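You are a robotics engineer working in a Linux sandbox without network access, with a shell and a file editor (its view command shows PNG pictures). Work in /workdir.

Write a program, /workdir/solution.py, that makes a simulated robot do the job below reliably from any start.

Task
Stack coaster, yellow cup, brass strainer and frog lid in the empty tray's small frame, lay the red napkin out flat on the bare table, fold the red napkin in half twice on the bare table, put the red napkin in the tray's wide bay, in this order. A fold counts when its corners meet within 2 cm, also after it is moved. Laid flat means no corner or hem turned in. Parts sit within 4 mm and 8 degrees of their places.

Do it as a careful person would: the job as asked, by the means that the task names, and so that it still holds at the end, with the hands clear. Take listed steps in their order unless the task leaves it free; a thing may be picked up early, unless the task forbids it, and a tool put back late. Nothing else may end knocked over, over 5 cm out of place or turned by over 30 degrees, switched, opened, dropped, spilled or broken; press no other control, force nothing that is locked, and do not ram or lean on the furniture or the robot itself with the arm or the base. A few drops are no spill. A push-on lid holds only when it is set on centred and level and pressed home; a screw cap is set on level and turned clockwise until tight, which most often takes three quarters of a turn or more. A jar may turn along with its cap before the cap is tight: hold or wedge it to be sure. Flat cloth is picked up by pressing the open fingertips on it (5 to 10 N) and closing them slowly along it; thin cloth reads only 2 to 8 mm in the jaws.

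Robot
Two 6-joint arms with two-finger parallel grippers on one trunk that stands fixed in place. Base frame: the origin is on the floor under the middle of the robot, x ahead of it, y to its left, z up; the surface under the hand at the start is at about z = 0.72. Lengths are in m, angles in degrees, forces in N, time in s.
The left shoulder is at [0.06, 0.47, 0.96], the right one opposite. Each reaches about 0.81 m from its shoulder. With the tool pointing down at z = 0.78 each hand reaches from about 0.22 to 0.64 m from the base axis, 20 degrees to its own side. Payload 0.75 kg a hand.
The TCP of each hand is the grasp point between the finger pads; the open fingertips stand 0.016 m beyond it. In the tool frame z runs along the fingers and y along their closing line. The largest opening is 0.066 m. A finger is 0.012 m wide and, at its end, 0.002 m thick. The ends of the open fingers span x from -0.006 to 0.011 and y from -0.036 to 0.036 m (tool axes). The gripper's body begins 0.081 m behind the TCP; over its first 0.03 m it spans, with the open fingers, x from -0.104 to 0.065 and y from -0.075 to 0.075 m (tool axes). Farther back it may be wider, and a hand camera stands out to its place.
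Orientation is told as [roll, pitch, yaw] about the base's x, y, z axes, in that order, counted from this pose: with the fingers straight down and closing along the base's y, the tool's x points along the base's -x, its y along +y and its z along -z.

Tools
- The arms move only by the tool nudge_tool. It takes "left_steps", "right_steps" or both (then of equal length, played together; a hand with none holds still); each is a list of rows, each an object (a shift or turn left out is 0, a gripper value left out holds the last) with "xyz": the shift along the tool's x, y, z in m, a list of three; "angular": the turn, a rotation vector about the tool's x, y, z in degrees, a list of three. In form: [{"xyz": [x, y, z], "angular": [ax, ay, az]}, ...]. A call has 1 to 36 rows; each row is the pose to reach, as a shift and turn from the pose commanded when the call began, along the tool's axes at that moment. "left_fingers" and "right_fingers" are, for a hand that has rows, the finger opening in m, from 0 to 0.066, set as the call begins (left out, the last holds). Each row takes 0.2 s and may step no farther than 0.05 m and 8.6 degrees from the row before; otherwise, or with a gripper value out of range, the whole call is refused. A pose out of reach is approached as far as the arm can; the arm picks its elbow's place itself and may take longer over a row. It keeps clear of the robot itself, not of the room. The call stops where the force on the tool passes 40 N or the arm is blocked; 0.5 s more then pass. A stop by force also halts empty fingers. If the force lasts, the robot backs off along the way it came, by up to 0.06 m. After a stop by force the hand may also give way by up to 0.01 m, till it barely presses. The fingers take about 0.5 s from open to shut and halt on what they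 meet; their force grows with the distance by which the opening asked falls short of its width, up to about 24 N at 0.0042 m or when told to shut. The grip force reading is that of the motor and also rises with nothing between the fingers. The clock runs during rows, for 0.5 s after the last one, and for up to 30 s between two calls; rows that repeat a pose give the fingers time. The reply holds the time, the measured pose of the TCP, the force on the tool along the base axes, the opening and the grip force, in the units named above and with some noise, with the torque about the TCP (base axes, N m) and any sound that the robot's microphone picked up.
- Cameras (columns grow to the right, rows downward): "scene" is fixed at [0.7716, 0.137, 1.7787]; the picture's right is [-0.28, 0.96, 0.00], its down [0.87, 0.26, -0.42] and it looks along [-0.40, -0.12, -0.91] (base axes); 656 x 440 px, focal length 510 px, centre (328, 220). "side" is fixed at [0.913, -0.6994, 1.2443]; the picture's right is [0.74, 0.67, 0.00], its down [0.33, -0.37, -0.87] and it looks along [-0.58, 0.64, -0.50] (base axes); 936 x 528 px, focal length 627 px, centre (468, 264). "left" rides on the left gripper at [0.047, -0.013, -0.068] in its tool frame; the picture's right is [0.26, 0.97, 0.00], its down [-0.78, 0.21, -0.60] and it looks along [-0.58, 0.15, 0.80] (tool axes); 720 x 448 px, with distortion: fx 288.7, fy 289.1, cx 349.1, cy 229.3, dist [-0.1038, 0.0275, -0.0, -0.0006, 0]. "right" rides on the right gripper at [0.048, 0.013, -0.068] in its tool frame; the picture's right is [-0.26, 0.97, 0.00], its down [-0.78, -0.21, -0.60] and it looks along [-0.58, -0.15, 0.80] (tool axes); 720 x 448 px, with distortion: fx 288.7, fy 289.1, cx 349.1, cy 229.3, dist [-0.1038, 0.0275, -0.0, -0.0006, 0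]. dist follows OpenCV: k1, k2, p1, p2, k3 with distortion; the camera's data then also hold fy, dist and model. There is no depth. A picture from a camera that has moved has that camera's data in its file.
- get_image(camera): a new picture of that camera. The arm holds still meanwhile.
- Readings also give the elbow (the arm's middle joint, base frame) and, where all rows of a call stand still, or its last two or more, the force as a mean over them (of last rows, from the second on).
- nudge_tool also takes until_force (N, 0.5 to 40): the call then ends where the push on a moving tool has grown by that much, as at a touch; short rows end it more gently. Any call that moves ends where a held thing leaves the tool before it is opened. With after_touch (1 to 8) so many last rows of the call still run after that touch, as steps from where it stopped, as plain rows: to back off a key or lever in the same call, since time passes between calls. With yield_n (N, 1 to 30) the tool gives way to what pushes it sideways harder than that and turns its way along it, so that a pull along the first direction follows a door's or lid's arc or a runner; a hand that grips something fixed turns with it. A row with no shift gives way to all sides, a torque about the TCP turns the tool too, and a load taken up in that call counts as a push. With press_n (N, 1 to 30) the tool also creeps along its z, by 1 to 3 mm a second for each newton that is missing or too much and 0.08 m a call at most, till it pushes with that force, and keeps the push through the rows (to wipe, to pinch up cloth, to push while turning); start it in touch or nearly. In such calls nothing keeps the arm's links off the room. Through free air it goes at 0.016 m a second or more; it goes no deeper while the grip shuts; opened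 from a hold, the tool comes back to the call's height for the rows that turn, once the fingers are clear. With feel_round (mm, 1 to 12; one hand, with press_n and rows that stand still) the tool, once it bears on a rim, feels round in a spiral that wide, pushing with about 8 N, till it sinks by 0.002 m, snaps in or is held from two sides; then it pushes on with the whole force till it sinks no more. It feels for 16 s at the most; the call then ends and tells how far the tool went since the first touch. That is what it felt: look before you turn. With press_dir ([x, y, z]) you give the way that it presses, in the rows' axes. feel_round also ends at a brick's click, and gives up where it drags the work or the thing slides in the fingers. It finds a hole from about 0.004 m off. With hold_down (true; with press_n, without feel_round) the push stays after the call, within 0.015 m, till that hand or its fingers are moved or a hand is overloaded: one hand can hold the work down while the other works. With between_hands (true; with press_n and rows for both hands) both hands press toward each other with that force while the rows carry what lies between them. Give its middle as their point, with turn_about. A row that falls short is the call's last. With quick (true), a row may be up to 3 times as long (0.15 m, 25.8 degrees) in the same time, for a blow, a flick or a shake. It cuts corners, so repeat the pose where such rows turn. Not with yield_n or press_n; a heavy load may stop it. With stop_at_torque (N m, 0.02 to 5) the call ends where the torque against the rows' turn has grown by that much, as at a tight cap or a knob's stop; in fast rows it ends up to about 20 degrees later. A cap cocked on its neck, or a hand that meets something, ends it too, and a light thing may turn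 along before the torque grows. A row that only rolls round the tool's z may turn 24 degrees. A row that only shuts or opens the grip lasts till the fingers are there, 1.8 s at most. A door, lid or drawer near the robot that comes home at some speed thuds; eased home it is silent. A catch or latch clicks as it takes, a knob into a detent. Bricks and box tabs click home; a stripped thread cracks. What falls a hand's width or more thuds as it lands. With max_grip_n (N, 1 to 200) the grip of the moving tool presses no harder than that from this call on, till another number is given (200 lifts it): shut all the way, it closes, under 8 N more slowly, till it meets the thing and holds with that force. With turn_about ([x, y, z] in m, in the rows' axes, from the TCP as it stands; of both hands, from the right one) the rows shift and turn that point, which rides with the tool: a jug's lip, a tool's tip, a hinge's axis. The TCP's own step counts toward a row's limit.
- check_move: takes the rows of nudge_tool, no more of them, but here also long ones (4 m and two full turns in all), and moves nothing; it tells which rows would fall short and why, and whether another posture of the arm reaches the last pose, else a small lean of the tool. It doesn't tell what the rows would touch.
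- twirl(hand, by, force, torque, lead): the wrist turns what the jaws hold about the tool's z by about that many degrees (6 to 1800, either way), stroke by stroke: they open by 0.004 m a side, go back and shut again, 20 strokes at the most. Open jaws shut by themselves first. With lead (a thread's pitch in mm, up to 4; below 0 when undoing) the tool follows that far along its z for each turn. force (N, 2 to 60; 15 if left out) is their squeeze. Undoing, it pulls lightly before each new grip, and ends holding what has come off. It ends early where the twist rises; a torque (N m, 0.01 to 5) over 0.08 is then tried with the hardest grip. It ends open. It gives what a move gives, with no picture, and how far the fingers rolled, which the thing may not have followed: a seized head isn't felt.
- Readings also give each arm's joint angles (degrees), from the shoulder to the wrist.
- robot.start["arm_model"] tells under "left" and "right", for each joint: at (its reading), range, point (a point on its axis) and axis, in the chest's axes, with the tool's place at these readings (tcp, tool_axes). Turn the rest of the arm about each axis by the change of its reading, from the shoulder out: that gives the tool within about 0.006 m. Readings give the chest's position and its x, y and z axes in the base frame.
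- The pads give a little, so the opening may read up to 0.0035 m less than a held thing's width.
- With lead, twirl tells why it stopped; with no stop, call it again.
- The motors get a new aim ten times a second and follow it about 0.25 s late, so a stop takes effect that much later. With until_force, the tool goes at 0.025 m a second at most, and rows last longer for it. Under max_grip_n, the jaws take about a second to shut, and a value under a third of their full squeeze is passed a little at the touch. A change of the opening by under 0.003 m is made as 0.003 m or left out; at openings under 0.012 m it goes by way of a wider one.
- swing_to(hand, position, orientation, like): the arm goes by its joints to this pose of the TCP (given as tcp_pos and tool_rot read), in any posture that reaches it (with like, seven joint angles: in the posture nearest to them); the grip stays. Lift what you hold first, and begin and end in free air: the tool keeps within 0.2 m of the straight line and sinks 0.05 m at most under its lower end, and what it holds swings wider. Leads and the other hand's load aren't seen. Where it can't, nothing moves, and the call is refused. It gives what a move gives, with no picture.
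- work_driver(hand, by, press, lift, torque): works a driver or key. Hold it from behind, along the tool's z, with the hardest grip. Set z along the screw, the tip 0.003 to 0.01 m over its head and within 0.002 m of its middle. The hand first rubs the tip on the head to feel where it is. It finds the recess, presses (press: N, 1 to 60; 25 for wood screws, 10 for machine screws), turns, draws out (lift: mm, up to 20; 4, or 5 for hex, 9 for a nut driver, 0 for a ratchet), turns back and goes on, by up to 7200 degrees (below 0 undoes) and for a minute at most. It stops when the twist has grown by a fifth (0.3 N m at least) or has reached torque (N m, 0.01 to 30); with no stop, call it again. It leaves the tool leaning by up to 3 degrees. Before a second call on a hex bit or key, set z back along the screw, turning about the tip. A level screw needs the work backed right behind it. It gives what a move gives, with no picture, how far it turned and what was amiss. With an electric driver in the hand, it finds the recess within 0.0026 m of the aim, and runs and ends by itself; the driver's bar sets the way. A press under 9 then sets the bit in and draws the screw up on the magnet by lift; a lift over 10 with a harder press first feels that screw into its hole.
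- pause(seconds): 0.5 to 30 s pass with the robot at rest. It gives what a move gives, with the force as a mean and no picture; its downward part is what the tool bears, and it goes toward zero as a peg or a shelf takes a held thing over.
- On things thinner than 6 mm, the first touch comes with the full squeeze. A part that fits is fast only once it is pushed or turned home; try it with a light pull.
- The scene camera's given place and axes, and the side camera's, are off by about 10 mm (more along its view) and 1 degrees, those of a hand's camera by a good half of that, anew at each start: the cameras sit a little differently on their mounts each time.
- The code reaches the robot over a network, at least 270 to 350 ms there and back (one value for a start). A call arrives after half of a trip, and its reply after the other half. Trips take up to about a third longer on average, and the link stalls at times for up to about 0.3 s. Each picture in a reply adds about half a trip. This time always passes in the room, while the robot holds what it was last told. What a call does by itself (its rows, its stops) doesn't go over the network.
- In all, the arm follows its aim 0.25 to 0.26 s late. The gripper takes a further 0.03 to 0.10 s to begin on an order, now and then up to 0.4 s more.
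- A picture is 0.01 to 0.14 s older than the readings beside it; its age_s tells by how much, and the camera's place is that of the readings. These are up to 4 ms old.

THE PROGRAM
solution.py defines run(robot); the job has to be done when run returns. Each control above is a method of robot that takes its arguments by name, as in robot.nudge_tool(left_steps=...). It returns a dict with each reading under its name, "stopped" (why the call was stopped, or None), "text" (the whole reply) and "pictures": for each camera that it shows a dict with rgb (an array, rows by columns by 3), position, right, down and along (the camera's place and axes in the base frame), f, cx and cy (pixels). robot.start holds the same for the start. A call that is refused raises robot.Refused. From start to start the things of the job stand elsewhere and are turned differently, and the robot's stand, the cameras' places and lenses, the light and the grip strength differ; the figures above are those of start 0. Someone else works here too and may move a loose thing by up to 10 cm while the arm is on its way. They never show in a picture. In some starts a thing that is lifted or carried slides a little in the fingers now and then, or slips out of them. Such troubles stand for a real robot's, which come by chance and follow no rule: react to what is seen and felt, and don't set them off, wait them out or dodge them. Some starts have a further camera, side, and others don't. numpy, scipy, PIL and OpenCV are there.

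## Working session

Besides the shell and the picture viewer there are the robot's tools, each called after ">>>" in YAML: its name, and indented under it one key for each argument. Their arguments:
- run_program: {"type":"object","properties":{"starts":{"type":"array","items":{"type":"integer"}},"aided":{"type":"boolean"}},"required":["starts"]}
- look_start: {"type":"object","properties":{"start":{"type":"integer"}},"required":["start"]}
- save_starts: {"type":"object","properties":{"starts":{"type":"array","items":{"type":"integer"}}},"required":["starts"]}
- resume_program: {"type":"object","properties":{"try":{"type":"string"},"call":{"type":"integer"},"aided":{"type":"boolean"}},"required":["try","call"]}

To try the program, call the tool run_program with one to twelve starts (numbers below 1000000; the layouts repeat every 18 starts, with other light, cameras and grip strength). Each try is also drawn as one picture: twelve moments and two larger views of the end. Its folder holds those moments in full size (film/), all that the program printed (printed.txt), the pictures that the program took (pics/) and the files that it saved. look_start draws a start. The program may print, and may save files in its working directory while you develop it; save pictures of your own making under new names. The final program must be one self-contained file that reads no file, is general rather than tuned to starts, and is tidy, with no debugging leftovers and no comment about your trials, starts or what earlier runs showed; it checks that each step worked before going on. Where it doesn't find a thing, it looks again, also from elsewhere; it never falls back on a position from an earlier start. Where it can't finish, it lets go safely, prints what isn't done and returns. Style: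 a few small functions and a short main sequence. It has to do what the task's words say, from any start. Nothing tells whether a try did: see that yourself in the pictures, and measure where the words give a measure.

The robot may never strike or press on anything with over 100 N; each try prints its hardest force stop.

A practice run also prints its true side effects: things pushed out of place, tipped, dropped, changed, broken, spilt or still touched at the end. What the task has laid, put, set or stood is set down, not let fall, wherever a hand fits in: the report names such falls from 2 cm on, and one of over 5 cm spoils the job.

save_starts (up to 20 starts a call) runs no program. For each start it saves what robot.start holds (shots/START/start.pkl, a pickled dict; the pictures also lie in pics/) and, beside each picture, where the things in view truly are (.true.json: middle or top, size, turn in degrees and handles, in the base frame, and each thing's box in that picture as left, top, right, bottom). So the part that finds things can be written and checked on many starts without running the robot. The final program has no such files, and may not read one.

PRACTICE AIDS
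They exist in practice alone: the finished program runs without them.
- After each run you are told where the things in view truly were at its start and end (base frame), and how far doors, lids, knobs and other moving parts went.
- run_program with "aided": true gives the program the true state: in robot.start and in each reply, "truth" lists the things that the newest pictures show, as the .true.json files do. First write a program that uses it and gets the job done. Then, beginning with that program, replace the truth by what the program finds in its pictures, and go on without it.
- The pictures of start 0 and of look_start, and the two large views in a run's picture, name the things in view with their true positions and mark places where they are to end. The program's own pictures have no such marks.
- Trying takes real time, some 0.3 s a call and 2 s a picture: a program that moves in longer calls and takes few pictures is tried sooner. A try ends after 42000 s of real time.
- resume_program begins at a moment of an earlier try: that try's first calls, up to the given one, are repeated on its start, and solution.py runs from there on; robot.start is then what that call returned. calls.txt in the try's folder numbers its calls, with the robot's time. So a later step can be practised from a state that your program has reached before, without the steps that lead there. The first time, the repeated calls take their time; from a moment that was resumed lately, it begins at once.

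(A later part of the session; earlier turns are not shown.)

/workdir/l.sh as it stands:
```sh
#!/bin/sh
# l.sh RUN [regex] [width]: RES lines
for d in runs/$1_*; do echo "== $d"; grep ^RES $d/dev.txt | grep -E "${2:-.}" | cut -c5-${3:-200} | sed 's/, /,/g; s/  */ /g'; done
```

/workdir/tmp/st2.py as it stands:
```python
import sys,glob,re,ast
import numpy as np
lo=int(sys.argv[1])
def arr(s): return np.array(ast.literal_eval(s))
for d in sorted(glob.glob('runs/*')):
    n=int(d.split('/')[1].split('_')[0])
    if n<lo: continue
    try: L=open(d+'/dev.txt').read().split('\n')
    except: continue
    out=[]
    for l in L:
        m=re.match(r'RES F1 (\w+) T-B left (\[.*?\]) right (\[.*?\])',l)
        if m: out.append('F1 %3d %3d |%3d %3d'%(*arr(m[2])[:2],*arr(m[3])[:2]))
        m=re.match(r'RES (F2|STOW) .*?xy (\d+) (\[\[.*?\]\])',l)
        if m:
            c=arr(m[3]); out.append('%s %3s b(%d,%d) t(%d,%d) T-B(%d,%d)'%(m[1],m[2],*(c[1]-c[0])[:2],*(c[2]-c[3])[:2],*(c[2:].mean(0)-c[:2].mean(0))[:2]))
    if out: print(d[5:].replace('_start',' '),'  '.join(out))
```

>>> run_program:
  starts: [198,200,201,203,204,205,207,209,210,212,214,215]
  aided: true

```text
start 198: the program ran to its end; ended at 681 s after 358 calls; force stops 0; side effects: none; picture: runs/218_start198/film.png
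truly, at the start (base frame, m): wooden coaster middle [0.597, 0.286, 0.728], turned 164.0 degrees; yellow guest cup middle [0.587, 0.156, 0.745], turned 103.0 degrees; brass strainer middle [0.428, 0.124, 0.736], turned 94.0 degrees; frog lid middle [0.366, 0.035, 0.737], turned -45.0 degrees; red napkin middle [0.399, -0.296, 0.738], its own corners [[0.318, -0.228, 0.749], [0.323, -0.365, 0.748], [0.481, -0.365, 0.725], [0.466, -0.215, 0.73]], 31% lying open; bare table top [0.493, 0.04, 0.72], turned -90.0 degrees; tray's wide bay top [0.385, 0.364, 0.726], turned -90.0 degrees; guest tray middle [0.385, 0.32, 0.728], turned -90.0 degrees; bamboo dish middle [0.401, -0.297, 0.731], turned -86.0 degrees
truly, at the end (base frame, m): wooden coaster middle [0.384, 0.225, 0.734], turned -90.0 degrees; yellow guest cup middle [0.385, 0.224, 0.765], turned 124.0 degrees; brass strainer middle [0.385, 0.226, 0.784], turned 104.0 degrees; frog lid middle [0.386, 0.226, 0.811], turned 5.0 degrees; red napkin middle [0.373, 0.363, 0.731], its own corners [[0.45, 0.429, 0.729], [0.465, 0.408, 0.731], [0.437, 0.426, 0.728], [0.424, 0.428, 0.728]], 29% lying open; bare table top [0.493, 0.04, 0.72], turned -90.0 degrees; tray's wide bay top [0.385, 0.364, 0.726], turned -90.0 degrees; guest tray middle [0.385, 0.32, 0.728], turned -90.0 degrees; bamboo dish middle [0.402, -0.297, 0.731], turned -86.0 degrees

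start 200: the program ran to its end; ended at 707 s after 360 calls; force stops 0; side effects: none; picture: runs/218_start200/film.png
truly, at the start (base frame, m): wooden coaster middle [0.743, 0.305, 0.728], turned 52.0 degrees; yellow guest cup middle [0.667, 0.168, 0.745], turned 3.0 degrees; brass strainer middle [0.491, 0.064, 0.736], turned -88.0 degrees; frog lid middle [0.484, 0.175, 0.737], turned -159.0 degrees; red napkin middle [0.527, -0.272, 0.738], its own corners [[0.443, -0.208, 0.749], [0.455, -0.345, 0.748], [0.613, -0.337, 0.725], [0.591, -0.188, 0.73]], 31% lying open; bare table top [0.593, 0.09, 0.72], turned -90.0 degrees; tray's wide bay top [0.485, 0.414, 0.726], turned -90.0 degrees; guest tray middle [0.485, 0.37, 0.728], turned -90.0 degrees; bamboo dish middle [0.53, -0.273, 0.731], turned -83.0 degrees
truly, at the end (base frame, m): wooden coaster middle [0.486, 0.275, 0.734], turned 90.0 degrees; yellow guest cup middle [0.486, 0.274, 0.765], turned -14.0 degrees; brass strainer middle [0.486, 0.274, 0.784], turned -69.0 degrees; frog lid middle [0.486, 0.274, 0.811], turned 162.0 degrees; red napkin middle [0.482, 0.405, 0.733], its own corners [[0.534, 0.489, 0.735], [0.539, 0.475, 0.729], [0.542, 0.469, 0.729], [0.551, 0.458, 0.727]], 26% lying open; bare table top [0.593, 0.09, 0.72], turned -90.0 degrees; tray's wide bay top [0.486, 0.414, 0.726], turned -90.0 degrees; guest tray middle [0.486, 0.37, 0.728], turned -90.0 degrees

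start 201: the program ran to its end; ended at 717 s after 393 calls; force stops 0; side effects: none; picture: runs/218_start201/film.png
truly, at the start (base frame, m): wooden coaster middle [0.629, 0.334, 0.728], turned -34.0 degrees; yellow guest cup middle [0.627, 0.224, 0.745], turned -83.0 degrees; brass strainer middle [0.566, 0.04, 0.736], turned 46.0 degrees; frog lid middle [0.452, 0.105, 0.737], turned -124.0 degrees; red napkin middle [0.468, -0.21, 0.738], its own corners [[0.384, -0.147, 0.749], [0.396, -0.284, 0.748], [0.555, -0.275, 0.725], [0.531, -0.126, 0.73]], 31% lying open; bare table top [0.543, 0.09, 0.72], turned -90.0 degrees; tray's wide bay top [0.435, 0.414, 0.726], turned -90.0 degrees; guest tray middle [0.435, 0.37, 0.728], turned -90.0 degrees; bamboo dish middle [0.471, -0.211, 0.731], turned -82.0 degrees; spare wooden slat middle [0.741, 0.435, 0.886], turned -90.0 degrees
truly, at the end (base frame, m): wooden coaster middle [0.435, 0.275, 0.734], turned 89.0 degrees; yellow guest cup middle [0.435, 0.275, 0.765], turned -117.0 degrees; brass strainer middle [0.435, 0.275, 0.784], turned 98.0 degrees; frog lid middle [0.434, 0.275, 0.811], turned -86.0 degrees; red napkin middle [0.434, 0.396, 0.735], its own corners [[0.491, 0.477, 0.727], [0.51, 0.408, 0.73], [0.51, 0.456, 0.732], [0.512, 0.415, 0.727]], 29% lying open; bare table top [0.543, 0.09, 0.72], turned -90.0 degrees; tray's wide bay top [0.435, 0.414, 0.726], turned -90.0 degrees; guest tray middle [0.434, 0.37, 0.728], turned -90.0 degrees; bamboo dish middle [0.471, -0.211, 0.731], turned -82.0 degrees
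truly, parts that move: tea scale tare button slides from 0 (shut) to 2 (open) mm: -0 at the start, -0 to -0 on the way, -0 at the end

start 203: the program ran to its end; ended at 652 s after 331 calls; force stops 0; side effects: none; picture: runs/218_start203/film.png
truly, at the start (base frame, m): wooden coaster middle [0.535, 0.364, 0.728], turned 6.0 degrees; yellow guest cup middle [0.655, 0.22, 0.745], turned 102.0 degrees; brass strainer middle [0.438, 0.171, 0.736], turned 28.0 degrees; frog lid middle [0.332, 0.219, 0.737], turned -62.0 degrees; red napkin middle [0.416, -0.261, 0.738], its own corners [[0.35, -0.178, 0.749], [0.328, -0.314, 0.748], [0.483, -0.345, 0.725], [0.498, -0.195, 0.73]], 31% lying open; bare table top [0.493, 0.14, 0.72], turned -90.0 degrees; tray's wide bay top [0.385, 0.464, 0.726], turned -90.0 degrees; bamboo dish middle [0.419, -0.262, 0.731], turned -97.0 degrees; guest tray middle [0.385, 0.42, 0.728], turned -90.0 degrees; spare wooden slat middle [0.692, 0.485, 0.886], turned -90.0 degrees
truly, at the end (base frame, m): wooden coaster middle [0.386, 0.324, 0.734], turned 90.0 degrees; yellow guest cup middle [0.387, 0.323, 0.765], turned 153.0 degrees; brass strainer middle [0.387, 0.323, 0.784], turned 43.0 degrees; frog lid middle [0.386, 0.323, 0.811], turned -23.0 degrees; red napkin middle [0.385, 0.458, 0.735], its own corners [[0.45, 0.526, 0.728], [0.446, 0.523, 0.727], [0.447, 0.52, 0.729], [0.432, 0.527, 0.73]], 24% lying open; bare table top [0.493, 0.14, 0.72], turned -90.0 degrees; tray's wide bay top [0.385, 0.463, 0.726], turned -90.0 degrees; bamboo dish middle [0.419, -0.262, 0.731], turned -97.0 degrees; guest tray middle [0.385, 0.419, 0.728], turned -90.0 degrees
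truly, parts that move: tea scale tare button slides from 0 (shut) to 2 (open) mm: -0 at the start, -0 to -0 on the way, -0 at the end

start 204: the program ran to its end; ended at 784 s after 448 calls; force stops 0; side effects: none; picture: runs/218_start204/film.png
truly, at the start (base frame, m): wooden coaster middle [0.521, 0.301, 0.728], turned -104.0 degrees; yellow guest cup middle [0.517, 0.064, 0.745], turned 151.0 degrees; brass strainer middle [0.365, 0.107, 0.736], turned -150.0 degrees; frog lid middle [0.296, 0.016, 0.737], turned 139.0 degrees; red napkin middle [0.418, -0.284, 0.738], its own corners [[0.331, -0.224, 0.749], [0.35, -0.361, 0.748], [0.507, -0.345, 0.725], [0.477, -0.197, 0.73]], 31% lying open; bare table top [0.443, 0.04, 0.72], turned -90.0 degrees; tray's wide bay top [0.335, 0.364, 0.726], turned -90.0 degrees; guest tray middle [0.335, 0.32, 0.728], turned -90.0 degrees; bamboo dish middle [0.421, -0.285, 0.731], turned -80.0 degrees; spare wooden slat middle [0.642, 0.385, 0.886], turned -90.0 degrees
truly, at the end (base frame, m): wooden coaster middle [0.335, 0.224, 0.734], turned -90.0 degrees; yellow guest cup middle [0.335, 0.224, 0.765], turned 119.0 degrees; brass strainer middle [0.337, 0.224, 0.784], turned -144.0 degrees; frog lid middle [0.337, 0.223, 0.811], turned 124.0 degrees; red napkin middle [0.35, 0.323, 0.742], its own corners [[0.309, 0.333, 0.727], [0.374, 0.346, 0.727], [0.38, 0.416, 0.727], [0.357, 0.429, 0.727]], 24% lying open; bare table top [0.443, 0.04, 0.72], turned -90.0 degrees; tray's wide bay top [0.335, 0.364, 0.726], turned -90.0 degrees; guest tray middle [0.335, 0.32, 0.728], turned -90.0 degrees; bamboo dish middle [0.421, -0.285, 0.731], turned -80.0 degrees
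truly, parts that move: tea scale tare button slides from 0 (shut) to 2 (open) mm: -0 at the start, -0 to -0 on the way, -0 at the end

start 205: the program ran to its end; ended at 420 s after 232 calls; force stops 1, the hardest at 40 N; side effects: none; picture: runs/218_start205/film.png
truly, at the start (base frame, m): wooden coaster middle [0.594, 0.277, 0.728], turned -64.0 degrees; yellow guest cup middle [0.617, 0.148, 0.745], turned 167.0 degrees; brass strainer middle [0.501, 0.061, 0.736], turned 85.0 degrees; frog lid middle [0.324, 0.02, 0.737], turned 76.0 degrees; red napkin middle [0.499, -0.266, 0.738], its own corners [[0.482, -0.162, 0.749], [0.396, -0.269, 0.748], [0.516, -0.373, 0.725], [0.603, -0.25, 0.73]], 31% lying open; bare table top [0.493, 0.04, 0.72], turned -90.0 degrees; tray's wide bay top [0.385, 0.364, 0.726], turned -90.0 degrees; bamboo dish middle [0.5, -0.269, 0.731], turned -127.0 degrees; wood-grain tea cup middle [0.711, 0.613, 0.87], turned 170.0 degrees
truly, at the end (base frame, m): wooden coaster middle [0.385, 0.225, 0.734], turned -90.0 degrees; yellow guest cup middle [0.386, 0.225, 0.765], turned -160.0 degrees; brass strainer middle [0.387, 0.227, 0.784], turned 93.0 degrees; frog lid middle [0.386, 0.227, 0.811], turned 118.0 degrees; red napkin middle [0.488, -0.117, 0.733], its own corners [[0.503, 0.007, 0.721], [0.376, -0.175, 0.721], [0.539, -0.281, 0.725], [0.552, -0.106, 0.723]], 50% lying open; bare table top [0.493, 0.04, 0.72], turned -90.0 degrees; tray's wide bay top [0.385, 0.363, 0.726], turned -90.0 degrees; guest tray middle [0.385, 0.319, 0.728], turned -90.0 degrees; bamboo dish middle [0.5, -0.269, 0.731], turned -127.0 degrees
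truly, parts that move: tea scale tare button slides from 0 (shut) to 2 (open) mm: -0 at the start, -0 to -0 on the way, -0 at the end

start 207: the program ran to its end; ended at 298 s after 97 calls; force stops 0; side effects: none; picture: runs/218_start207/film.png
truly, at the start (base frame, m): wooden coaster middle [0.688, 0.188, 0.728], turned -2.0 degrees; yellow guest cup middle [0.61, -0.067, 0.745], turned -25.0 degrees; brass strainer middle [0.486, -0.085, 0.736], turned -78.0 degrees; frog lid middle [0.357, -0.051, 0.737], turned 148.0 degrees; red napkin middle [0.455, -0.385, 0.738], its own corners [[0.391, -0.301, 0.749], [0.366, -0.436, 0.748], [0.521, -0.471, 0.725], [0.539, -0.322, 0.73]], 32% lying open; bare table top [0.493, -0.06, 0.72], turned -90.0 degrees; tray's wide bay top [0.385, 0.264, 0.726], turned -90.0 degrees; bamboo dish middle [0.458, -0.387, 0.731], turned -98.0 degrees; guest tray middle [0.385, 0.22, 0.728], turned -90.0 degrees; box lid middle [0.62, -0.63, 0.806], turned -85.0 degrees; gift box middle [0.62, -0.63, 0.768], turned -85.0 degrees; spare wooden slat middle [0.691, 0.285, 0.886], turned -90.0 degrees
truly, at the end (base frame, m): wooden coaster middle [0.688, 0.188, 0.728], turned -2.0 degrees; yellow guest cup middle [0.61, -0.067, 0.745], turned -25.0 degrees; brass strainer middle [0.486, -0.085, 0.736], turned -78.0 degrees; frog lid middle [0.357, -0.051, 0.737], turned 148.0 degrees; red napkin middle [0.455, -0.385, 0.738], its own corners [[0.391, -0.301, 0.749], [0.366, -0.436, 0.748], [0.521, -0.471, 0.725], [0.539, -0.322, 0.73]], 32% lying open; bare table top [0.493, -0.06, 0.72], turned -90.0 degrees; tray's wide bay top [0.385, 0.264, 0.726], turned -90.0 degrees; guest tray middle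 [0.385, 0.22, 0.728], turned -90.0 degrees; bamboo dish middle [0.458, -0.387, 0.731], turned -98.0 degrees

start 209: the program ran to its end; ended at 663 s after 355 calls; force stops 0; side effects: none; picture: runs/218_start209/film.png
truly, at the start (base frame, m): wooden coaster middle [0.56, 0.356, 0.728], turned -164.0 degrees; yellow guest cup middle [0.623, 0.191, 0.745], turned 65.0 degrees; brass strainer middle [0.452, 0.204, 0.736], turned 111.0 degrees; frog lid middle [0.376, 0.208, 0.737], turned -87.0 degrees; red napkin middle [0.473, -0.171, 0.738], its own corners [[0.427, -0.076, 0.749], [0.376, -0.204, 0.748], [0.52, -0.268, 0.725], [0.568, -0.125, 0.73]], 31% lying open; bare table top [0.493, 0.14, 0.72], turned -90.0 degrees; tray's wide bay top [0.385, 0.464, 0.726], turned -90.0 degrees; guest tray middle [0.385, 0.42, 0.728], turned -90.0 degrees; bamboo dish middle [0.475, -0.173, 0.731], turned -110.0 degrees; spare wooden slat middle [0.691, 0.485, 0.886], turned -90.0 degrees
truly, at the end (base frame, m): wooden coaster middle [0.386, 0.325, 0.734], turned -90.0 degrees; yellow guest cup middle [0.387, 0.325, 0.765], turned 31.0 degrees; brass strainer middle [0.386, 0.327, 0.784], turned 121.0 degrees; frog lid middle [0.385, 0.326, 0.811], turned -56.0 degrees; red napkin middle [0.435, 0.016, 0.729], its own corners [[0.536, -0.044, 0.734], [0.516, -0.05, 0.725], [0.492, 0.064, 0.721], [0.482, 0.083, 0.721]], 30% lying open; bare table top [0.493, 0.14, 0.72], turned -90.0 degrees; tray's wide bay top [0.385, 0.464, 0.726], turned -90.0 degrees; guest tray middle [0.385, 0.42, 0.728], turned -90.0 degrees; bamboo dish middle [0.488, -0.138, 0.731], turned -128.0 degrees
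truly, parts that move: tea scale tare button slides from 0 (shut) to 2 (open) mm: -0 at the start, -0 to -0 on the way, -0 at the end

start 210: the program ran to its end; ended at 711 s after 383 calls; force stops 0; side effects: none; picture: runs/218_start210/film.png
truly, at the start (base frame, m): wooden coaster middle [0.642, 0.348, 0.728], turned 148.0 degrees; yellow guest cup middle [0.649, 0.216, 0.745], turned 34.0 degrees; brass strainer middle [0.412, 0.226, 0.736], turned 47.0 degrees; frog lid middle [0.557, 0.168, 0.737], turned 86.0 degrees; red napkin middle [0.606, -0.19, 0.738], its own corners [[0.508, -0.15, 0.749], [0.556, -0.28, 0.748], [0.706, -0.231, 0.725], [0.646, -0.093, 0.73]], 32% lying open; bare table top [0.593, 0.14, 0.72], turned -90.0 degrees; tray's wide bay top [0.485, 0.464, 0.726], turned -90.0 degrees; guest tray middle [0.485, 0.42, 0.728], turned -90.0 degrees; bamboo dish middle [0.609, -0.19, 0.731], turned -68.0 degrees; spare wooden slat middle [0.791, 0.485, 0.886], turned -90.0 degrees
truly, at the end (base frame, m): wooden coaster middle [0.485, 0.328, 0.734], turned -90.0 degrees; yellow guest cup middle [0.485, 0.327, 0.765], turned 7.0 degrees; brass strainer middle [0.485, 0.329, 0.784], turned 62.0 degrees; frog lid middle [0.485, 0.329, 0.811], turned 110.0 degrees; red napkin middle [0.479, 0.46, 0.733], its own corners [[0.551, 0.536, 0.727], [0.548, 0.537, 0.727], [0.545, 0.499, 0.73], [0.538, 0.5, 0.729]], 27% lying open; bare table top [0.593, 0.14, 0.72], turned -90.0 degrees; tray's wide bay top [0.485, 0.464, 0.726], turned -90.0 degrees
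truly, parts that move: tea scale tare button slides from 0 (shut) to 2 (open) mm: -0 at the start, -0 to -0 on the way, -0 at the end

start 212: the program ran to its end; ended at 696 s after 369 calls; force stops 1, the hardest at 42 N; side effects: none; picture: runs/218_start212/film.png
truly, at the start (base frame, m): wooden coaster middle [0.545, 0.385, 0.728], turned -138.0 degrees; yellow guest cup middle [0.568, 0.152, 0.745], turned 175.0 degrees; brass strainer middle [0.452, 0.167, 0.736], turned -127.0 degrees; frog lid middle [0.362, 0.115, 0.737], turned -78.0 degrees; red napkin middle [0.384, -0.202, 0.738], its own corners [[0.315, -0.122, 0.749], [0.299, -0.259, 0.748], [0.456, -0.283, 0.725], [0.464, -0.133, 0.73]], 31% lying open; bare table top [0.493, 0.14, 0.72], turned -90.0 degrees; tray's wide bay top [0.385, 0.464, 0.726], turned -90.0 degrees; bamboo dish middle [0.387, -0.203, 0.731], turned -94.0 degrees; guest tray middle [0.385, 0.42, 0.728], turned -90.0 degrees; box lid middle [0.62, -0.43, 0.806], turned -85.0 degrees; spare wooden slat middle [0.691, 0.485, 0.886], turned -90.0 degrees; gift box middle [0.62, -0.43, 0.768], turned -85.0 degrees
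truly, at the end (base frame, m): wooden coaster middle [0.384, 0.325, 0.734], turned -90.0 degrees; yellow guest cup middle [0.384, 0.324, 0.765], turned 153.0 degrees; brass strainer middle [0.385, 0.324, 0.784], turned -121.0 degrees; frog lid middle [0.385, 0.325, 0.811], turned -33.0 degrees; red napkin middle [0.386, 0.436, 0.741], its own corners [[0.457, 0.413, 0.727], [0.454, 0.491, 0.733], [0.44, 0.554, 0.738], [0.441, 0.441, 0.727]], 29% lying open; bare table top [0.493, 0.14, 0.72], turned -90.0 degrees; tray's wide bay top [0.385, 0.464, 0.726], turned -90.0 degrees; bamboo dish middle [0.389, -0.215, 0.731], turned -92.0 degrees; guest tray middle [0.385, 0.42, 0.728], turned -90.0 degrees
truly, parts that move: tea scale tare button slides from 0 (shut) to 2 (open) mm: -0 at the start, -0 to -0 on the way, -0 at the end

start 214: the program ran to its end; ended at 663 s after 356 calls; force stops 0; side effects: none; picture: runs/218_start214/film.png
truly, at the start (base frame, m): wooden coaster middle [0.504, 0.226, 0.728], turned 80.0 degrees; yellow guest cup middle [0.518, -0.031, 0.745], turned -127.0 degrees; brass strainer middle [0.461, 0.059, 0.736], turned -8.0 degrees; frog lid middle [0.292, 0.017, 0.737], turned 68.0 degrees; red napkin middle [0.444, -0.344, 0.738], its own corners [[0.369, -0.27, 0.749], [0.364, -0.408, 0.748], [0.522, -0.419, 0.725], [0.518, -0.268, 0.73]], 31% lying open; bare table top [0.443, -0.01, 0.72], turned -90.0 degrees; tray's wide bay top [0.335, 0.314, 0.726], turned -90.0 degrees; bamboo dish middle [0.447, -0.345, 0.731], turned -90.0 degrees; guest tray middle [0.335, 0.27, 0.728], turned -90.0 degrees; spare wooden slat middle [0.641, 0.335, 0.886], turned -90.0 degrees; box lid middle [0.57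, -0.58, 0.806], turned -85.0 degrees; white tea cup middle [0.652, 0.408, 0.872], turned 145.0 degrees; gift box middle [0.57, -0.58, 0.768], turned -85.0 degrees; white-rimmed tasting cup middle [0.745, 0.103, 0.754], turned -160.0 degrees; two-frog rock figurine middle [0.731, 0.373, 0.823], turned -90.0 degrees; tea serving jug middle [0.763, -0.319, 0.764], turned -130.0 degrees
truly, at the end (base frame, m): wooden coaster middle [0.335, 0.179, 0.734], turned 90.0 degrees; yellow guest cup middle [0.336, 0.178, 0.765], turned -62.0 degrees; brass strainer middle [0.335, 0.178, 0.784], turned -6.0 degrees; frog lid middle [0.335, 0.177, 0.811], turned 113.0 degrees; red napkin middle [0.325, 0.309, 0.732], its own corners [[0.391, 0.374, 0.731], [0.391, 0.373, 0.727], [0.414, 0.355, 0.732], [0.382, 0.361, 0.73]], 27% lying open; bare table top [0.443, -0.01, 0.72], turned -90.0 degrees; tray's wide bay top [0.335, 0.315, 0.726], turned -90.0 degrees; guest tray middle [0.335, 0.271, 0.728], turned -90.0 degrees; bamboo dish middle [0.447, -0.345, 0.731], turned -90.0 degrees
truly, parts that move: tea scale tare button slides from 0 (shut) to 2 (open) mm: -0 at the start, -0 to -0 on the way, -0 at the end

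start 215: the program ran to its end; ended at 605 s after 326 calls; force stops 0; side effects: none; picture: runs/218_start215/film.png
truly, at the start (base frame, m): wooden coaster middle [0.534, 0.303, 0.728], turned 107.0 degrees; yellow guest cup middle [0.534, 0.176, 0.745], turned 163.0 degrees; brass strainer middle [0.458, 0.067, 0.736], turned 55.0 degrees; frog lid middle [0.287, 0.162, 0.737], turned -83.0 degrees; red napkin middle [0.323, -0.311, 0.738], its own corners [[0.264, -0.223, 0.749], [0.231, -0.357, 0.748], [0.383, -0.4, 0.725], [0.41, -0.252, 0.73]], 31% lying open; bare table top [0.443, 0.09, 0.72], turned -90.0 degrees; tray's wide bay top [0.335, 0.414, 0.726], turned -90.0 degrees; spare wooden slat middle [0.642, 0.435, 0.886], turned -90.0 degrees; guest tray middle [0.335, 0.37, 0.728], turned -90.0 degrees; white tea cup middle [0.652, 0.508, 0.872], turned 145.0 degrees; purple-banded tea cup middle [0.615, 0.585, 0.876], turned 171.0 degrees; bamboo dish middle [0.325, -0.312, 0.731], turned -102.0 degrees; two-frog rock figurine middle [0.731, 0.473, 0.823], turned -90.0 degrees; wide white-rimmed tea cup middle [0.71, 0.532, 0.838], turned -176.0 degrees; frog tomato figurine middle [0.725, 0.546, 0.873], turned -143.0 degrees; white-rimmed tasting cup middle [0.745, 0.203, 0.754], turned -160.0 degrees
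truly, at the end (base frame, m): wooden coaster middle [0.337, 0.275, 0.734], turned 90.0 degrees; yellow guest cup middle [0.337, 0.274, 0.765], turned 158.0 degrees; brass strainer middle [0.337, 0.275, 0.784], turned -23.0 degrees; frog lid middle [0.336, 0.274, 0.811], turned -38.0 degrees; red napkin middle [0.344, 0.409, 0.734], its own corners [[0.412, 0.488, 0.728], [0.41, 0.464, 0.727], [0.402, 0.482, 0.728], [0.404, 0.462, 0.73]], 26% lying open; bare table top [0.443, 0.09, 0.72], turned -90.0 degrees; tray's wide bay top [0.335, 0.413, 0.726], turned -90.0 degrees; bamboo dish middle [0.326, -0.312, 0.731], turned -102.0 degrees; guest tray middle [0.335, 0.369, 0.728], turned -90.0 degrees
```

```bash
cd /workdir; cp -r src bak/src_218; python3 tmp/st2.py 218; ./l.sh 218 'P |pulled|tow|laid \[|Trouble|Error' 150; tail -20 runs/218_start207/dev.txt | cut -c1-200
```

```text
218 198 F1 -16  17 |  6  16  F2  26 b(-8,16) t(-17,-1) T-B(-11,4)  STOW  45 b(-15,21) t(-13,2) T-B(-27,8)
218 200 F1   2   4 |  9  23  F2  22 b(-5,13) t(12,-17) T-B(10,3)  STOW  35 b(-5,14) t(9,-11) T-B(10,-18)
218 201 F1   1  36 | 27  46  F2  64 b(-2,36) t(11,-44) T-B(19,-20)  STOW  71 b(-19,69) t(2,-41) T-B(10,-7)
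218 203 F1  10   8 |  7   9  F2  31 b(10,5) t(-30,8) T-B(-4,8)  STOW  18 b(4,3) t(-15,7) T-B(-8,-1)
218 204 F1  32  -4 | 15   6  F2  48 b(33,-2) t(-30,-2) T-B(-13,18)  STOW 109 b(-65,-13) t(-23,13) T-B(27,83)
218 209 F1   1   8 |  5  15  F2  29 b(1,9) t(-25,16) T-B(-5,2)  STOW 138 b(20,6) t(-10,19) T-B(-39,120)
218 210 F1   5   9 |  7  10  F2  23 b(6,3) t(-11,1) T-B(-4,-19)  STOW  38 b(2,-1) t(-6,1) T-B(-8,-37)
218 212 F1  61 -39 | -8 -45  F2  85 b(50,-67) t(-25,30) T-B(-26,7)  STOW 142 b(-16,28) t(-14,63) T-B(-2,95)
218 214 F1   4  11 | 10  14  F2  36 b(1,4) t(-30,10) T-B(10,-21)  STOW  32 b(0,1) t(-32,6) T-B(7,-15)
218 215 F1 -19  27 | 16  35  F2  29 b(-12,27) t(-9,-13) T-B(6,-4)  STOW  27 b(2,24) t(2,-20) T-B(-8,-4)
== runs/218_start198
P {'lay': 6,'pics': 0,'tilt': 3.5,'dt': 1}
 pulled -40 (1,[1,-2,2],5,90) [260,24] [[136,189],[-11,27],[202,-117],[247,121]]
laid [1,2,3,0] [271,270,272,272] [375,392] [9,1,3,5] (0.95,0.731)
 tow [382,-54] [0,-26] [[457,17],[465,1],[458,12],[441,13]]
== runs/218_start200
P {'lay': 6,'pics': 0,'tilt': 3.5,'dt': 1}
laid [1,2,3,0] [267,263,270,268] [372,384] [12,5,1,4] (0.93,0.736)
== runs/218_start201
P {'lay': 6,'pics': 0,'tilt': 6,'dt': 0}
 pulled -40 (1,[4,-2,2],5,91) [253,23] [[118,140],[-12,-3],[178,-165],[155,77]]
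laid [1,2,3,0] [268,253,259,265] [350,389] [1,13,9,3] (0.92,0.733)
== runs/218_start203
P {'lay': 6,'pics': 0,'tilt': 3.5,'dt': 1}
 pulled -40 (1,[3,-3,2],5,90) [258,44] [[140,193],[3,45],[204,-112],[267,64]]
laid [1,2,3,0] [263,264,270,274] [370,387] [1,1,3,4] (0.95,0.733)
== runs/218_start204
P {'lay': 6,'pics': 0,'tilt': 3.5,'dt': 1}
 pulled -40 (1,[4,0,2],6,94) [257,82] [[126,183],[-7,10],[202,-135],[233,9]]
laid [1,2,3,0] [266,264,270,267] [363,390] [1,1,19,3] (0.95,0.739)
 tow [434,-44] [0,-15] [[494,19],[461,23],[479,39],[449,37]]
Trouble the napkin has come unfolded
== runs/218_start205
P {'lay': 6,'pics': 0,'tilt': 3.5,'dt': 1}
 pulled -40 (1,[-8,9,2],8,88) [207,94] [[203,83],[59,-87],[233,-193],[238,-20]]
 pulled -40 (1,[-16,14,2],11,98) [190,119] [[221,20],[84,-143],[237,-250],[243,-109]]
 pulled -40 (1,[-15,15,2],3,94) [202,123] [[215,-7],[88,-189],[254,-298],[264,-120]]
lay_out Trouble the napkin does not lie flat
Trouble the napkin does not lie flat
== runs/218_start207
P {'lay': 6,'pics': 0,'tilt': 6,'dt': 0}
Trouble the coaster does not sit in its place
== runs/218_start209
P {'lay': 6,'pics': 0,'tilt': 6,'dt': 0}
 pulled -40 (1,[1,0,2],0,87) [250,49] [[117,96],[14,-30],[212,-177],[245,65]]
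laid [1,2,3,0] [271,265,268,272] [374,386] [4,7,4,6] (0.93,0.733)
Trouble cannot pick up the folded napkin
== runs/218_start210
P {'lay': 6,'pics': 0,'tilt': 6,'dt': 0}
 tow [557,47] [-77,-64] [[514,127],[374,67],[497,-43],[645,134]]
 pulled -40 (1,[-4,-1,1],8,79) [251,-2] [[119,18],[-37,-54],[164,-200],[259,19]]
 pulled -40 (1,[-4,0,1],10,80) [254,-1] [[120,14],[-36,-120],[177,-252],[258,-84]]
laid [1,2,3,0] [274,258,269,272] [375,384] [6,13,4,1] (0.92,0.733)
== runs/218_start212
P {'lay': 6,'pics': 0,'tilt': 6,'dt': 0}
 pulled -78 (0,[2,1,2],12,85) [45,161] [[15,79],[126,-101],[123,-81],[225,91]]
 pulled -40 (0,[2,-1,2],11,82) [91,240] [[14,59],[205,-100],[123,-81],[226,93]]
laid [0,1,2,3] [263,254,271,272] [373,376] [23,1,1,2] (0.92,0.743)
Trouble the napkin has come unfolded
== runs/218_start214
P {'lay': 6,'pics': 0,'tilt': 6,'dt': 0}
laid [1,2,3,0] [270,266,274,270] [375,389] [9,8,1,4] (0.95,0.73)
 tow [323,-68] [0,-34] [[419,-14],[418,-19],[444,-41],[414,-31]]
== runs/218_start215
P {'lay': 6,'pics': 0,'tilt': 3.5,'dt': 1}
 pulled -40 (1,[1,-1,2],2,91) [257,57] [[84,140],[-26,-29],[186,-169],[232,40]]
laid [1,2,3,0] [267,269,269,270] [371,389] [6,1,1,6] (0.95,0.731)
   ease 0.4 ['hd57 t29>31']
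   ease 0.0 ['hd-9 t59>17']
#88 t=276.7 rt=232 27 {'left_fingers': 0.066} l:[0.6132, 0.1864, 0.8008][49.3, -35.6, -41.6] F[-8.5, 6.1, 4.5] w0.0659  
#89 t=277.8 rt=232 1 {'left_fingers': 0.066} l:[0.6135, 0.1864, 0.7729][49.3, -35.6, -41.6] F[-7.8, 7.0, 4.4] w0.0659  
   miss l [-4.9  0.7 -5.4]
#90 pic {'camera': 'left'}
#91 t=281.6 rt=235 12 {'left_fingers': 0.0} l:[0.6846, 0.1942, 0.7693][49.6, -39.0, -41.8] F[-11.3, 7.8, 5.5] w0.0  
   miss l [ 6.  -5.5 26.1]
#92 t=282.9 rt=236 4 {'press_n': 4, 'press_dir': [0.6539823809353912, -0.5702518336829455, 0.49711154845498745]} l:[0.6851, 0.1943, 0.7705][49.7, -39.5, -41.8] F[-3.3, 2.9, 3.9] w0.0  ['left_mean forc
#93 t=288.8 rt=239 24 {'press_n': 4, 'press_dir': [0.6583663102394034, -0.5678562948411442, 0.4940577192505359]} l:[0.5354, 0.1286, 0.7359][5.0, -28.7, -21.8] F[8.1, 0.8, 1.5] w0.0  
   miss l [  2.7  12.7 -40.8]
   ease 0.0 ['hd-21 t31>-16']
#94 t=290.5 rt=240 4 {} l:[0.5103, 0.1052, 0.7649][4.9, -27.4, -24.7] F[6.9, -8.1, -7.2] w0.0  
   miss l [-25.6 -23.3 -11. ]
   ease 0.0 ['hd-70 t0>0']
#95 t=296.2 rt=243 24 {'left_fingers': 0.066} l:[0.1684, 0.2284, 0.988][0.2, 2.0, -68.9] F[2.0, -5.8, -0.3] w0.0659  
   miss l [3.4 3.6 0.8]
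#96 pic {'camera': 'scene'}
RES Trouble the coaster does not sit in its place
#97 pic {'camera': 'side'}
```

```bash
cd /workdir; ./l.sh 218 '^RES end|crease|pinched|taken' 200
```

```text
== runs/218_start198
end 1 [448,-113] 92 [[272,-13,6],[289,3,4],[13,-9,5],[-3,-2,8]]
 crease [-18,128]
 pinched 0.0019 hd-88 t27>-76 [-2,109,11] moved [[-10,5,0],[-6,1,0]] [(119,3.3),(117,4.2),(112,5.7),(109,6.2)]
 taken True [0.0019,0.0019] [[-16,4,-30],[-30,-2,-43]] [37,30,86,39]
end -1 [455,8] -95 [[7,-10,4],[-9,0,1],[-3,15,2],[-4,-2,1]]
 crease [-20,130]
 pinched 0.003 hd85 t22>64 [17,103,4] moved [[6,-10,1],[1,-7,0],[2,-6,0],[1,-6,0]] [(120,-5.0),(122,-5.7),(106,-7.7),(103,-8.4)]
 taken True [0.0026,0.003] [[-33,0,-4],[-23,5,-27],[-2,2,-32],[-15,4,-31]] [36,28,95,32]
== runs/218_start200
end 1 [449,-97] 83 [[274,-14,4],[279,-15,11],[21,-11,4],[-2,-5,6]]
 crease [-20,104]
 pinched 0.0015 hd-98 t27>-85 [-13,90,5] moved [[-20,16,0],[-17,12,-2]] [(90,3.9),(86,4.9),(93,5.6),(90,6.2)]
 taken True [0.0011,0.0019] [[-25,6,-27],[-21,0,-48]] [35,27,64,39]
end -1 [526,76] -84 [[12,-1,1],[-1,2,2],[13,-15,1],[-5,-5,2]]
 crease [-8,137]
 pinched 0.0 hd-264 t21>76 [29,113,2] moved [[6,-11,0],[6,-12,0],[8,-11,0],[7,-13,0]] [(128,-4.7),(128,-5.1),(118,-7.1),(113,-7.8)]
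 taken False [0.0661,0.0] [[-8,-7,87],[-5,4,80],[-22,-9,88],[-14,7,78]] False
end -1 [540,67] -93 [[8,1,1],[-4,6,3],[8,-13,1],[-9,-1,3]]
 crease [-2,125]
 pinched 0.0076 hd87 t22>66 [32,102,3] moved [[4,-6,0],[4,-8,0],[10,-7,0],[8,-9,-1]] [(115,-5.0),(112,-6.0),(104,-7.9),(102,-8.1)]
 taken True [0.003,0.0023] [[-14,-1,-19],[-8,-3,-37],[-21,-2,-10],[-16,-4,-24]] [36,27,92,34]
== runs/218_start201
end 1 [405,-72] 88 [[269,-26,7],[305,-26,2],[43,-27,9],[-4,-2,1]]
 crease [-15,97]
 pinched 0.0022 hd-92 t22>-68 [7,72,7] moved [[4,-5,0],[4,-9,0]] [(85,7.1),(88,7.9),(92,8.8),(72,9.5)]
 taken True [0.0022,0.0018] [[-51,1,0],[-25,-3,-44]] [36,29,56,38]
end -1 [476,76] -89 [[30,-5,1],[-5,-4,4],[54,-29,0],[11,-18,4]]
 crease [16,131]
 pinched 0.0018 hd-269 t23>67 [51,105,3] moved [[2,-8,0],[2,-10,0],[3,-7,1],[4,-11,0]] [(119,-6.8),(120,-7.5),(107,-9.2),(105,-9.9)]
 taken True [0.0025,0.0018] [[-11,4,8],[-20,-4,-26],[-30,-8,40],[-33,-7,0]] [35,26,109,29]
== runs/218_start203
end 1 [431,-78] 86 [[277,5,4],[286,-5,10],[10,-10,5],[0,-4,6]]
 crease [-19,124]
 pinched 0.002 hd-94 t22>-77 [-2,97,5] moved [[-10,-2,0],[-5,-9,0]] [(111,3.6),(108,4.5),(102,5.9),(96,6.6)]
 taken True [0.0024,0.0017] [[5,3,-39],[-16,5,-46]] [34,29,85,39]
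end -1 [501,38] -93 [[1,15,1],[-5,5,3],[-13,30,3],[-7,-1,1]]
 crease [-1,140]
 pinched 0.0034 hd87 t22>65 [33,118,3] moved [[4,-5,0],[4,-4,-2],[4,-7,1],[3,1,0]] [(129,-5.4),(130,-6.1),(121,-7.9),(118,-8.6)]
 taken True [0.0027,0.0027] [[-18,2,-13],[-22,3,-18],[-8,-3,-30],[-20,1,-23]] [35,26,101,31]
== runs/218_start204
end 1 [445,-140] 88 [[271,23,9],[269,-9,4],[3,-7,18],[-3,8,3]]
 crease [-23,134]
 pinched 0.0021 hd-93 t32>-82 [-10,111,9] moved [[-11,10,2],[-7,0,2]] [(122,3.6),(119,4.9),(115,6.1),(111,6.6)]
 taken True [0.0021,0.0021] [[2,6,-41],[-18,0,-52]] [36,31,86,39]
end -1 [475,34] -86 [[9,15,1],[16,-17,2],[-6,26,9],[-5,-4,1]]
 crease [-14,122]
 pinched 0.006 hd-266 t22>72 [16,96,5] moved [[-3,0,-1],[-3,0,0],[-4,-3,-1],[-5,-1,0]] [(109,-5.8),(106,-6.8),(99,-8.6),(96,-8.7)]
 taken True [0.0021,0.0021] [[-4,14,-9],[-38,15,-3],[11,1,-45],[-17,2,-37]] [35,26,87,38]
end -1 [482,41] -88 [[20,12,1],[28,-21,3],[-18,28,1],[-4,-2,1]]
 crease [-15,129]
 pinched 0.0084 hd-267 t22>72 [15,106,4] moved [[1,-1,0],[0,0,0],[-2,-8,0],[-1,-5,0]] [(117,-5.6),(115,-6.6),(108,-8.0),(105,-8.3)]
 taken True [0.0021,0.0084] [[4,7,2],[-30,7,7],[2,0,-35],[-14,1,-22]] [35,26,99,28]
== runs/218_start205
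== runs/218_start207
== runs/218_start209
end 1 [464,-41] 98 [[277,-9,1],[285,-11,7],[14,-10,7],[0,-3,4]]
 crease [-5,125]
 pinched 0.0061 hd-82 t23>-58 [13,101,7] moved [[0,0,1],[3,-3,-1]] [(115,6.9),(114,7.6),(100,9.5),(102,9.6)]
 taken True [0.002,0.002] [[-15,3,-39],[-29,4,-40]] [47,36,76,39]
end -1 [473,90] -98 [[-5,8,1],[-14,8,5],[-17,26,2],[-5,-1,1]]
 crease [-7,141]
 pinched 0.0017 hd83 t22>58 [29,120,4] moved [[4,-7,0],[3,-7,0],[3,-7,0],[3,0,2]] [(131,-6.6),(134,-7.6),(122,-9.2),(120,-9.6)]
 taken True [0.002,0.0017] [[-72,-10,54],[-79,-11,46],[-26,1,-21],[-32,5,-5]] [36,29,96,30]
end -1 [523,29] -121 [[8,-2,1],[-1,-4,7],[-28,83,1],[-19,67,2]]
 crease [4,195]
 pinched 0.0 hd59 t23>36 [40,178,3] moved [[1,1,0],[0,0,0],[0,1,1],[-1,2,0]] [(187,-6.7),(189,-7.6),(188,-9.0),(178,-9.3)]
 taken False [0.066,0.0] [[25,5,77],[20,10,68],[102,35,35],[88,29,43]] False
end -1 [523,29] -122 [[7,-1,1],[-2,-3,7],[-25,84,2],[-17,64,3]]
 crease [4,190]
 pinched 0.0071 hd58 t24>37 [33,169,4] moved [[0,0,0],[0,0,0],[1,1,0],[0,-1,0]] [(178,-6.9),(174,-8.0),(172,-9.0),(169,-9.1)]
 taken False [0.0,0.0014] [[-46,7,55],[-64,10,41],[37,60,-41],[17,5,-54]] False
== runs/218_start210
end 1 [484,-13] 90 [[269,-4,1],[278,-9,1],[7,-15,8],[-3,-8,1]]
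 crease [-22,120]
 pinched 0.0022 hd-90 t23>-66 [-2,93,9] moved [[-4,-1,1],[4,-12,0]] [(108,6.7),(110,7.3),(96,9.2),(93,9.9)]
 taken True [0.0021,0.002] [[-12,5,-32],[-24,1,-38]] [36,29,85,39]
end -1 [506,73] -97 [[-3,-1,1],[-7,-7,1],[15,4,3],[15,-7,6]]
 crease [1,132]
 pinched 0.0061 hd83 t23>59 [29,112,3] moved [[0,-1,0],[0,-2,0],[1,-3,-1],[-4,3,1]] [(122,-6.8),(119,-7.9),(112,-9.5),(112,-9.8)]
 taken True [0.0027,0.0022] [[-26,6,-25],[-30,6,-27],[-11,0,-1],[-18,-1,-1]] [34,29,100,35]
== runs/218_start212
end 1 [448,-73] 93 [[314,36,1],[271,-22,2],[-2,-2,1],[42,-13,1]]
 crease [-10,124]
 pinched 0.002 hd-87 t23>-63 [6,99,8] moved [[-2,1,0],[3,-3,0]] [(113,7.1),(111,7.8),(107,9.3),(100,9.7)]
 taken True [0.002,0.0017] [[-25,-2,-54],[-45,-5,1]] [39,35,68,39]
end -1 [471,75] -87 [[-8,-5,1],[62,-51,2],[3,11,34],[34,-13,6]]
 crease [-11,122]
 pinched 0.0067 hd-266 t23>70 [21,101,4] moved [[0,-2,0],[1,1,0],[-34,0,-33],[-6,9,1]] [(112,-6.6),(110,-7.4),(103,-9.3),(100,-9.7)]
 taken True [0.0015,0.002] [[-45,17,-1],[-79,-22,54],[-11,2,-43],[-27,-2,13]] [37,27,81,36]
end -1 [493,66] -95 [[-5,-5,1],[60,-44,2],[-40,34,1],[17,12,7]]
 crease [-22,138]
 pinched 0.002 hd86 t24>62 [7,116,4] moved [[0,-3,0],[3,-1,1],[0,-6,0],[-2,-1,1]] [(127,-7.1),(124,-8.0),(118,-9.7),(115,-9.9)]
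 taken True [0.002,0.002] [[-79,6,33],[-66,-37,96],[-11,7,-72],[-15,-2,-10]] [38,30,93,39]
== runs/218_start214
end 1 [418,-162] 93 [[275,-4,1],[286,-9,3],[13,-17,1],[0,-7,1]]
 crease [-18,119]
 pinched 0.005 hd-88 t37>-75 [1,103,8] moved [[-3,0,1],[0,-3,0]] [(111,6.8),(111,7.6),(108,9.0),(102,9.5)]
 taken True [0.002,0.0017] [[-5,4,-32],[-30,1,-40]] [36,27,92,39]
end -1 [438,-47] -110 [[-20,28,1],[-25,29,4],[-8,28,3],[-8,-4,4]]
 crease [0,153]
 pinched 0.0017 hd71 t14>30 [31,132,2] moved [[2,-7,0],[2,-8,-2],[-1,-4,0],[-8,2,0]] [(144,-6.6),(144,-7.6),(138,-9.2),(132,-9.5)]
 taken True [0.0023,0.0017] [[-1,2,-29],[-4,1,-31],[2,0,-20],[-32,2,-7]] [35,29,116,27]
== runs/218_start215
end 1 [431,-103] 92 [[276,-12,3],[304,6,6],[33,-23,1],[-2,-5,3]]
 crease [6,114]
 pinched 0.0073 hd-88 t21>-72 [25,91,4] moved [[-2,5,0],[1,-1,0]] [(104,3.1),(104,4.1),(94,5.5),(91,6.1)]
 taken True [0.0021,0.0018] [[-22,4,-14],[-19,5,-41]] [36,27,83,37]
end -1 [440,17] -103 [[9,-3,2],[-15,15,5],[7,2,3],[-8,-4,1]]
 crease [-11,123]
 pinched 0.0034 hd76 t23>57 [19,96,5] moved [[-6,-3,-1],[-7,-3,-2],[-8,-4,-1],[-9,-5,0]] [(111,-5.2),(105,-6.6),(100,-7.8),(96,-8.0)]
 taken True [0.0026,0.0029] [[-31,5,-5],[-45,8,-26],[-30,1,-15],[-35,7,-34]] [36,27,71,36]
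```

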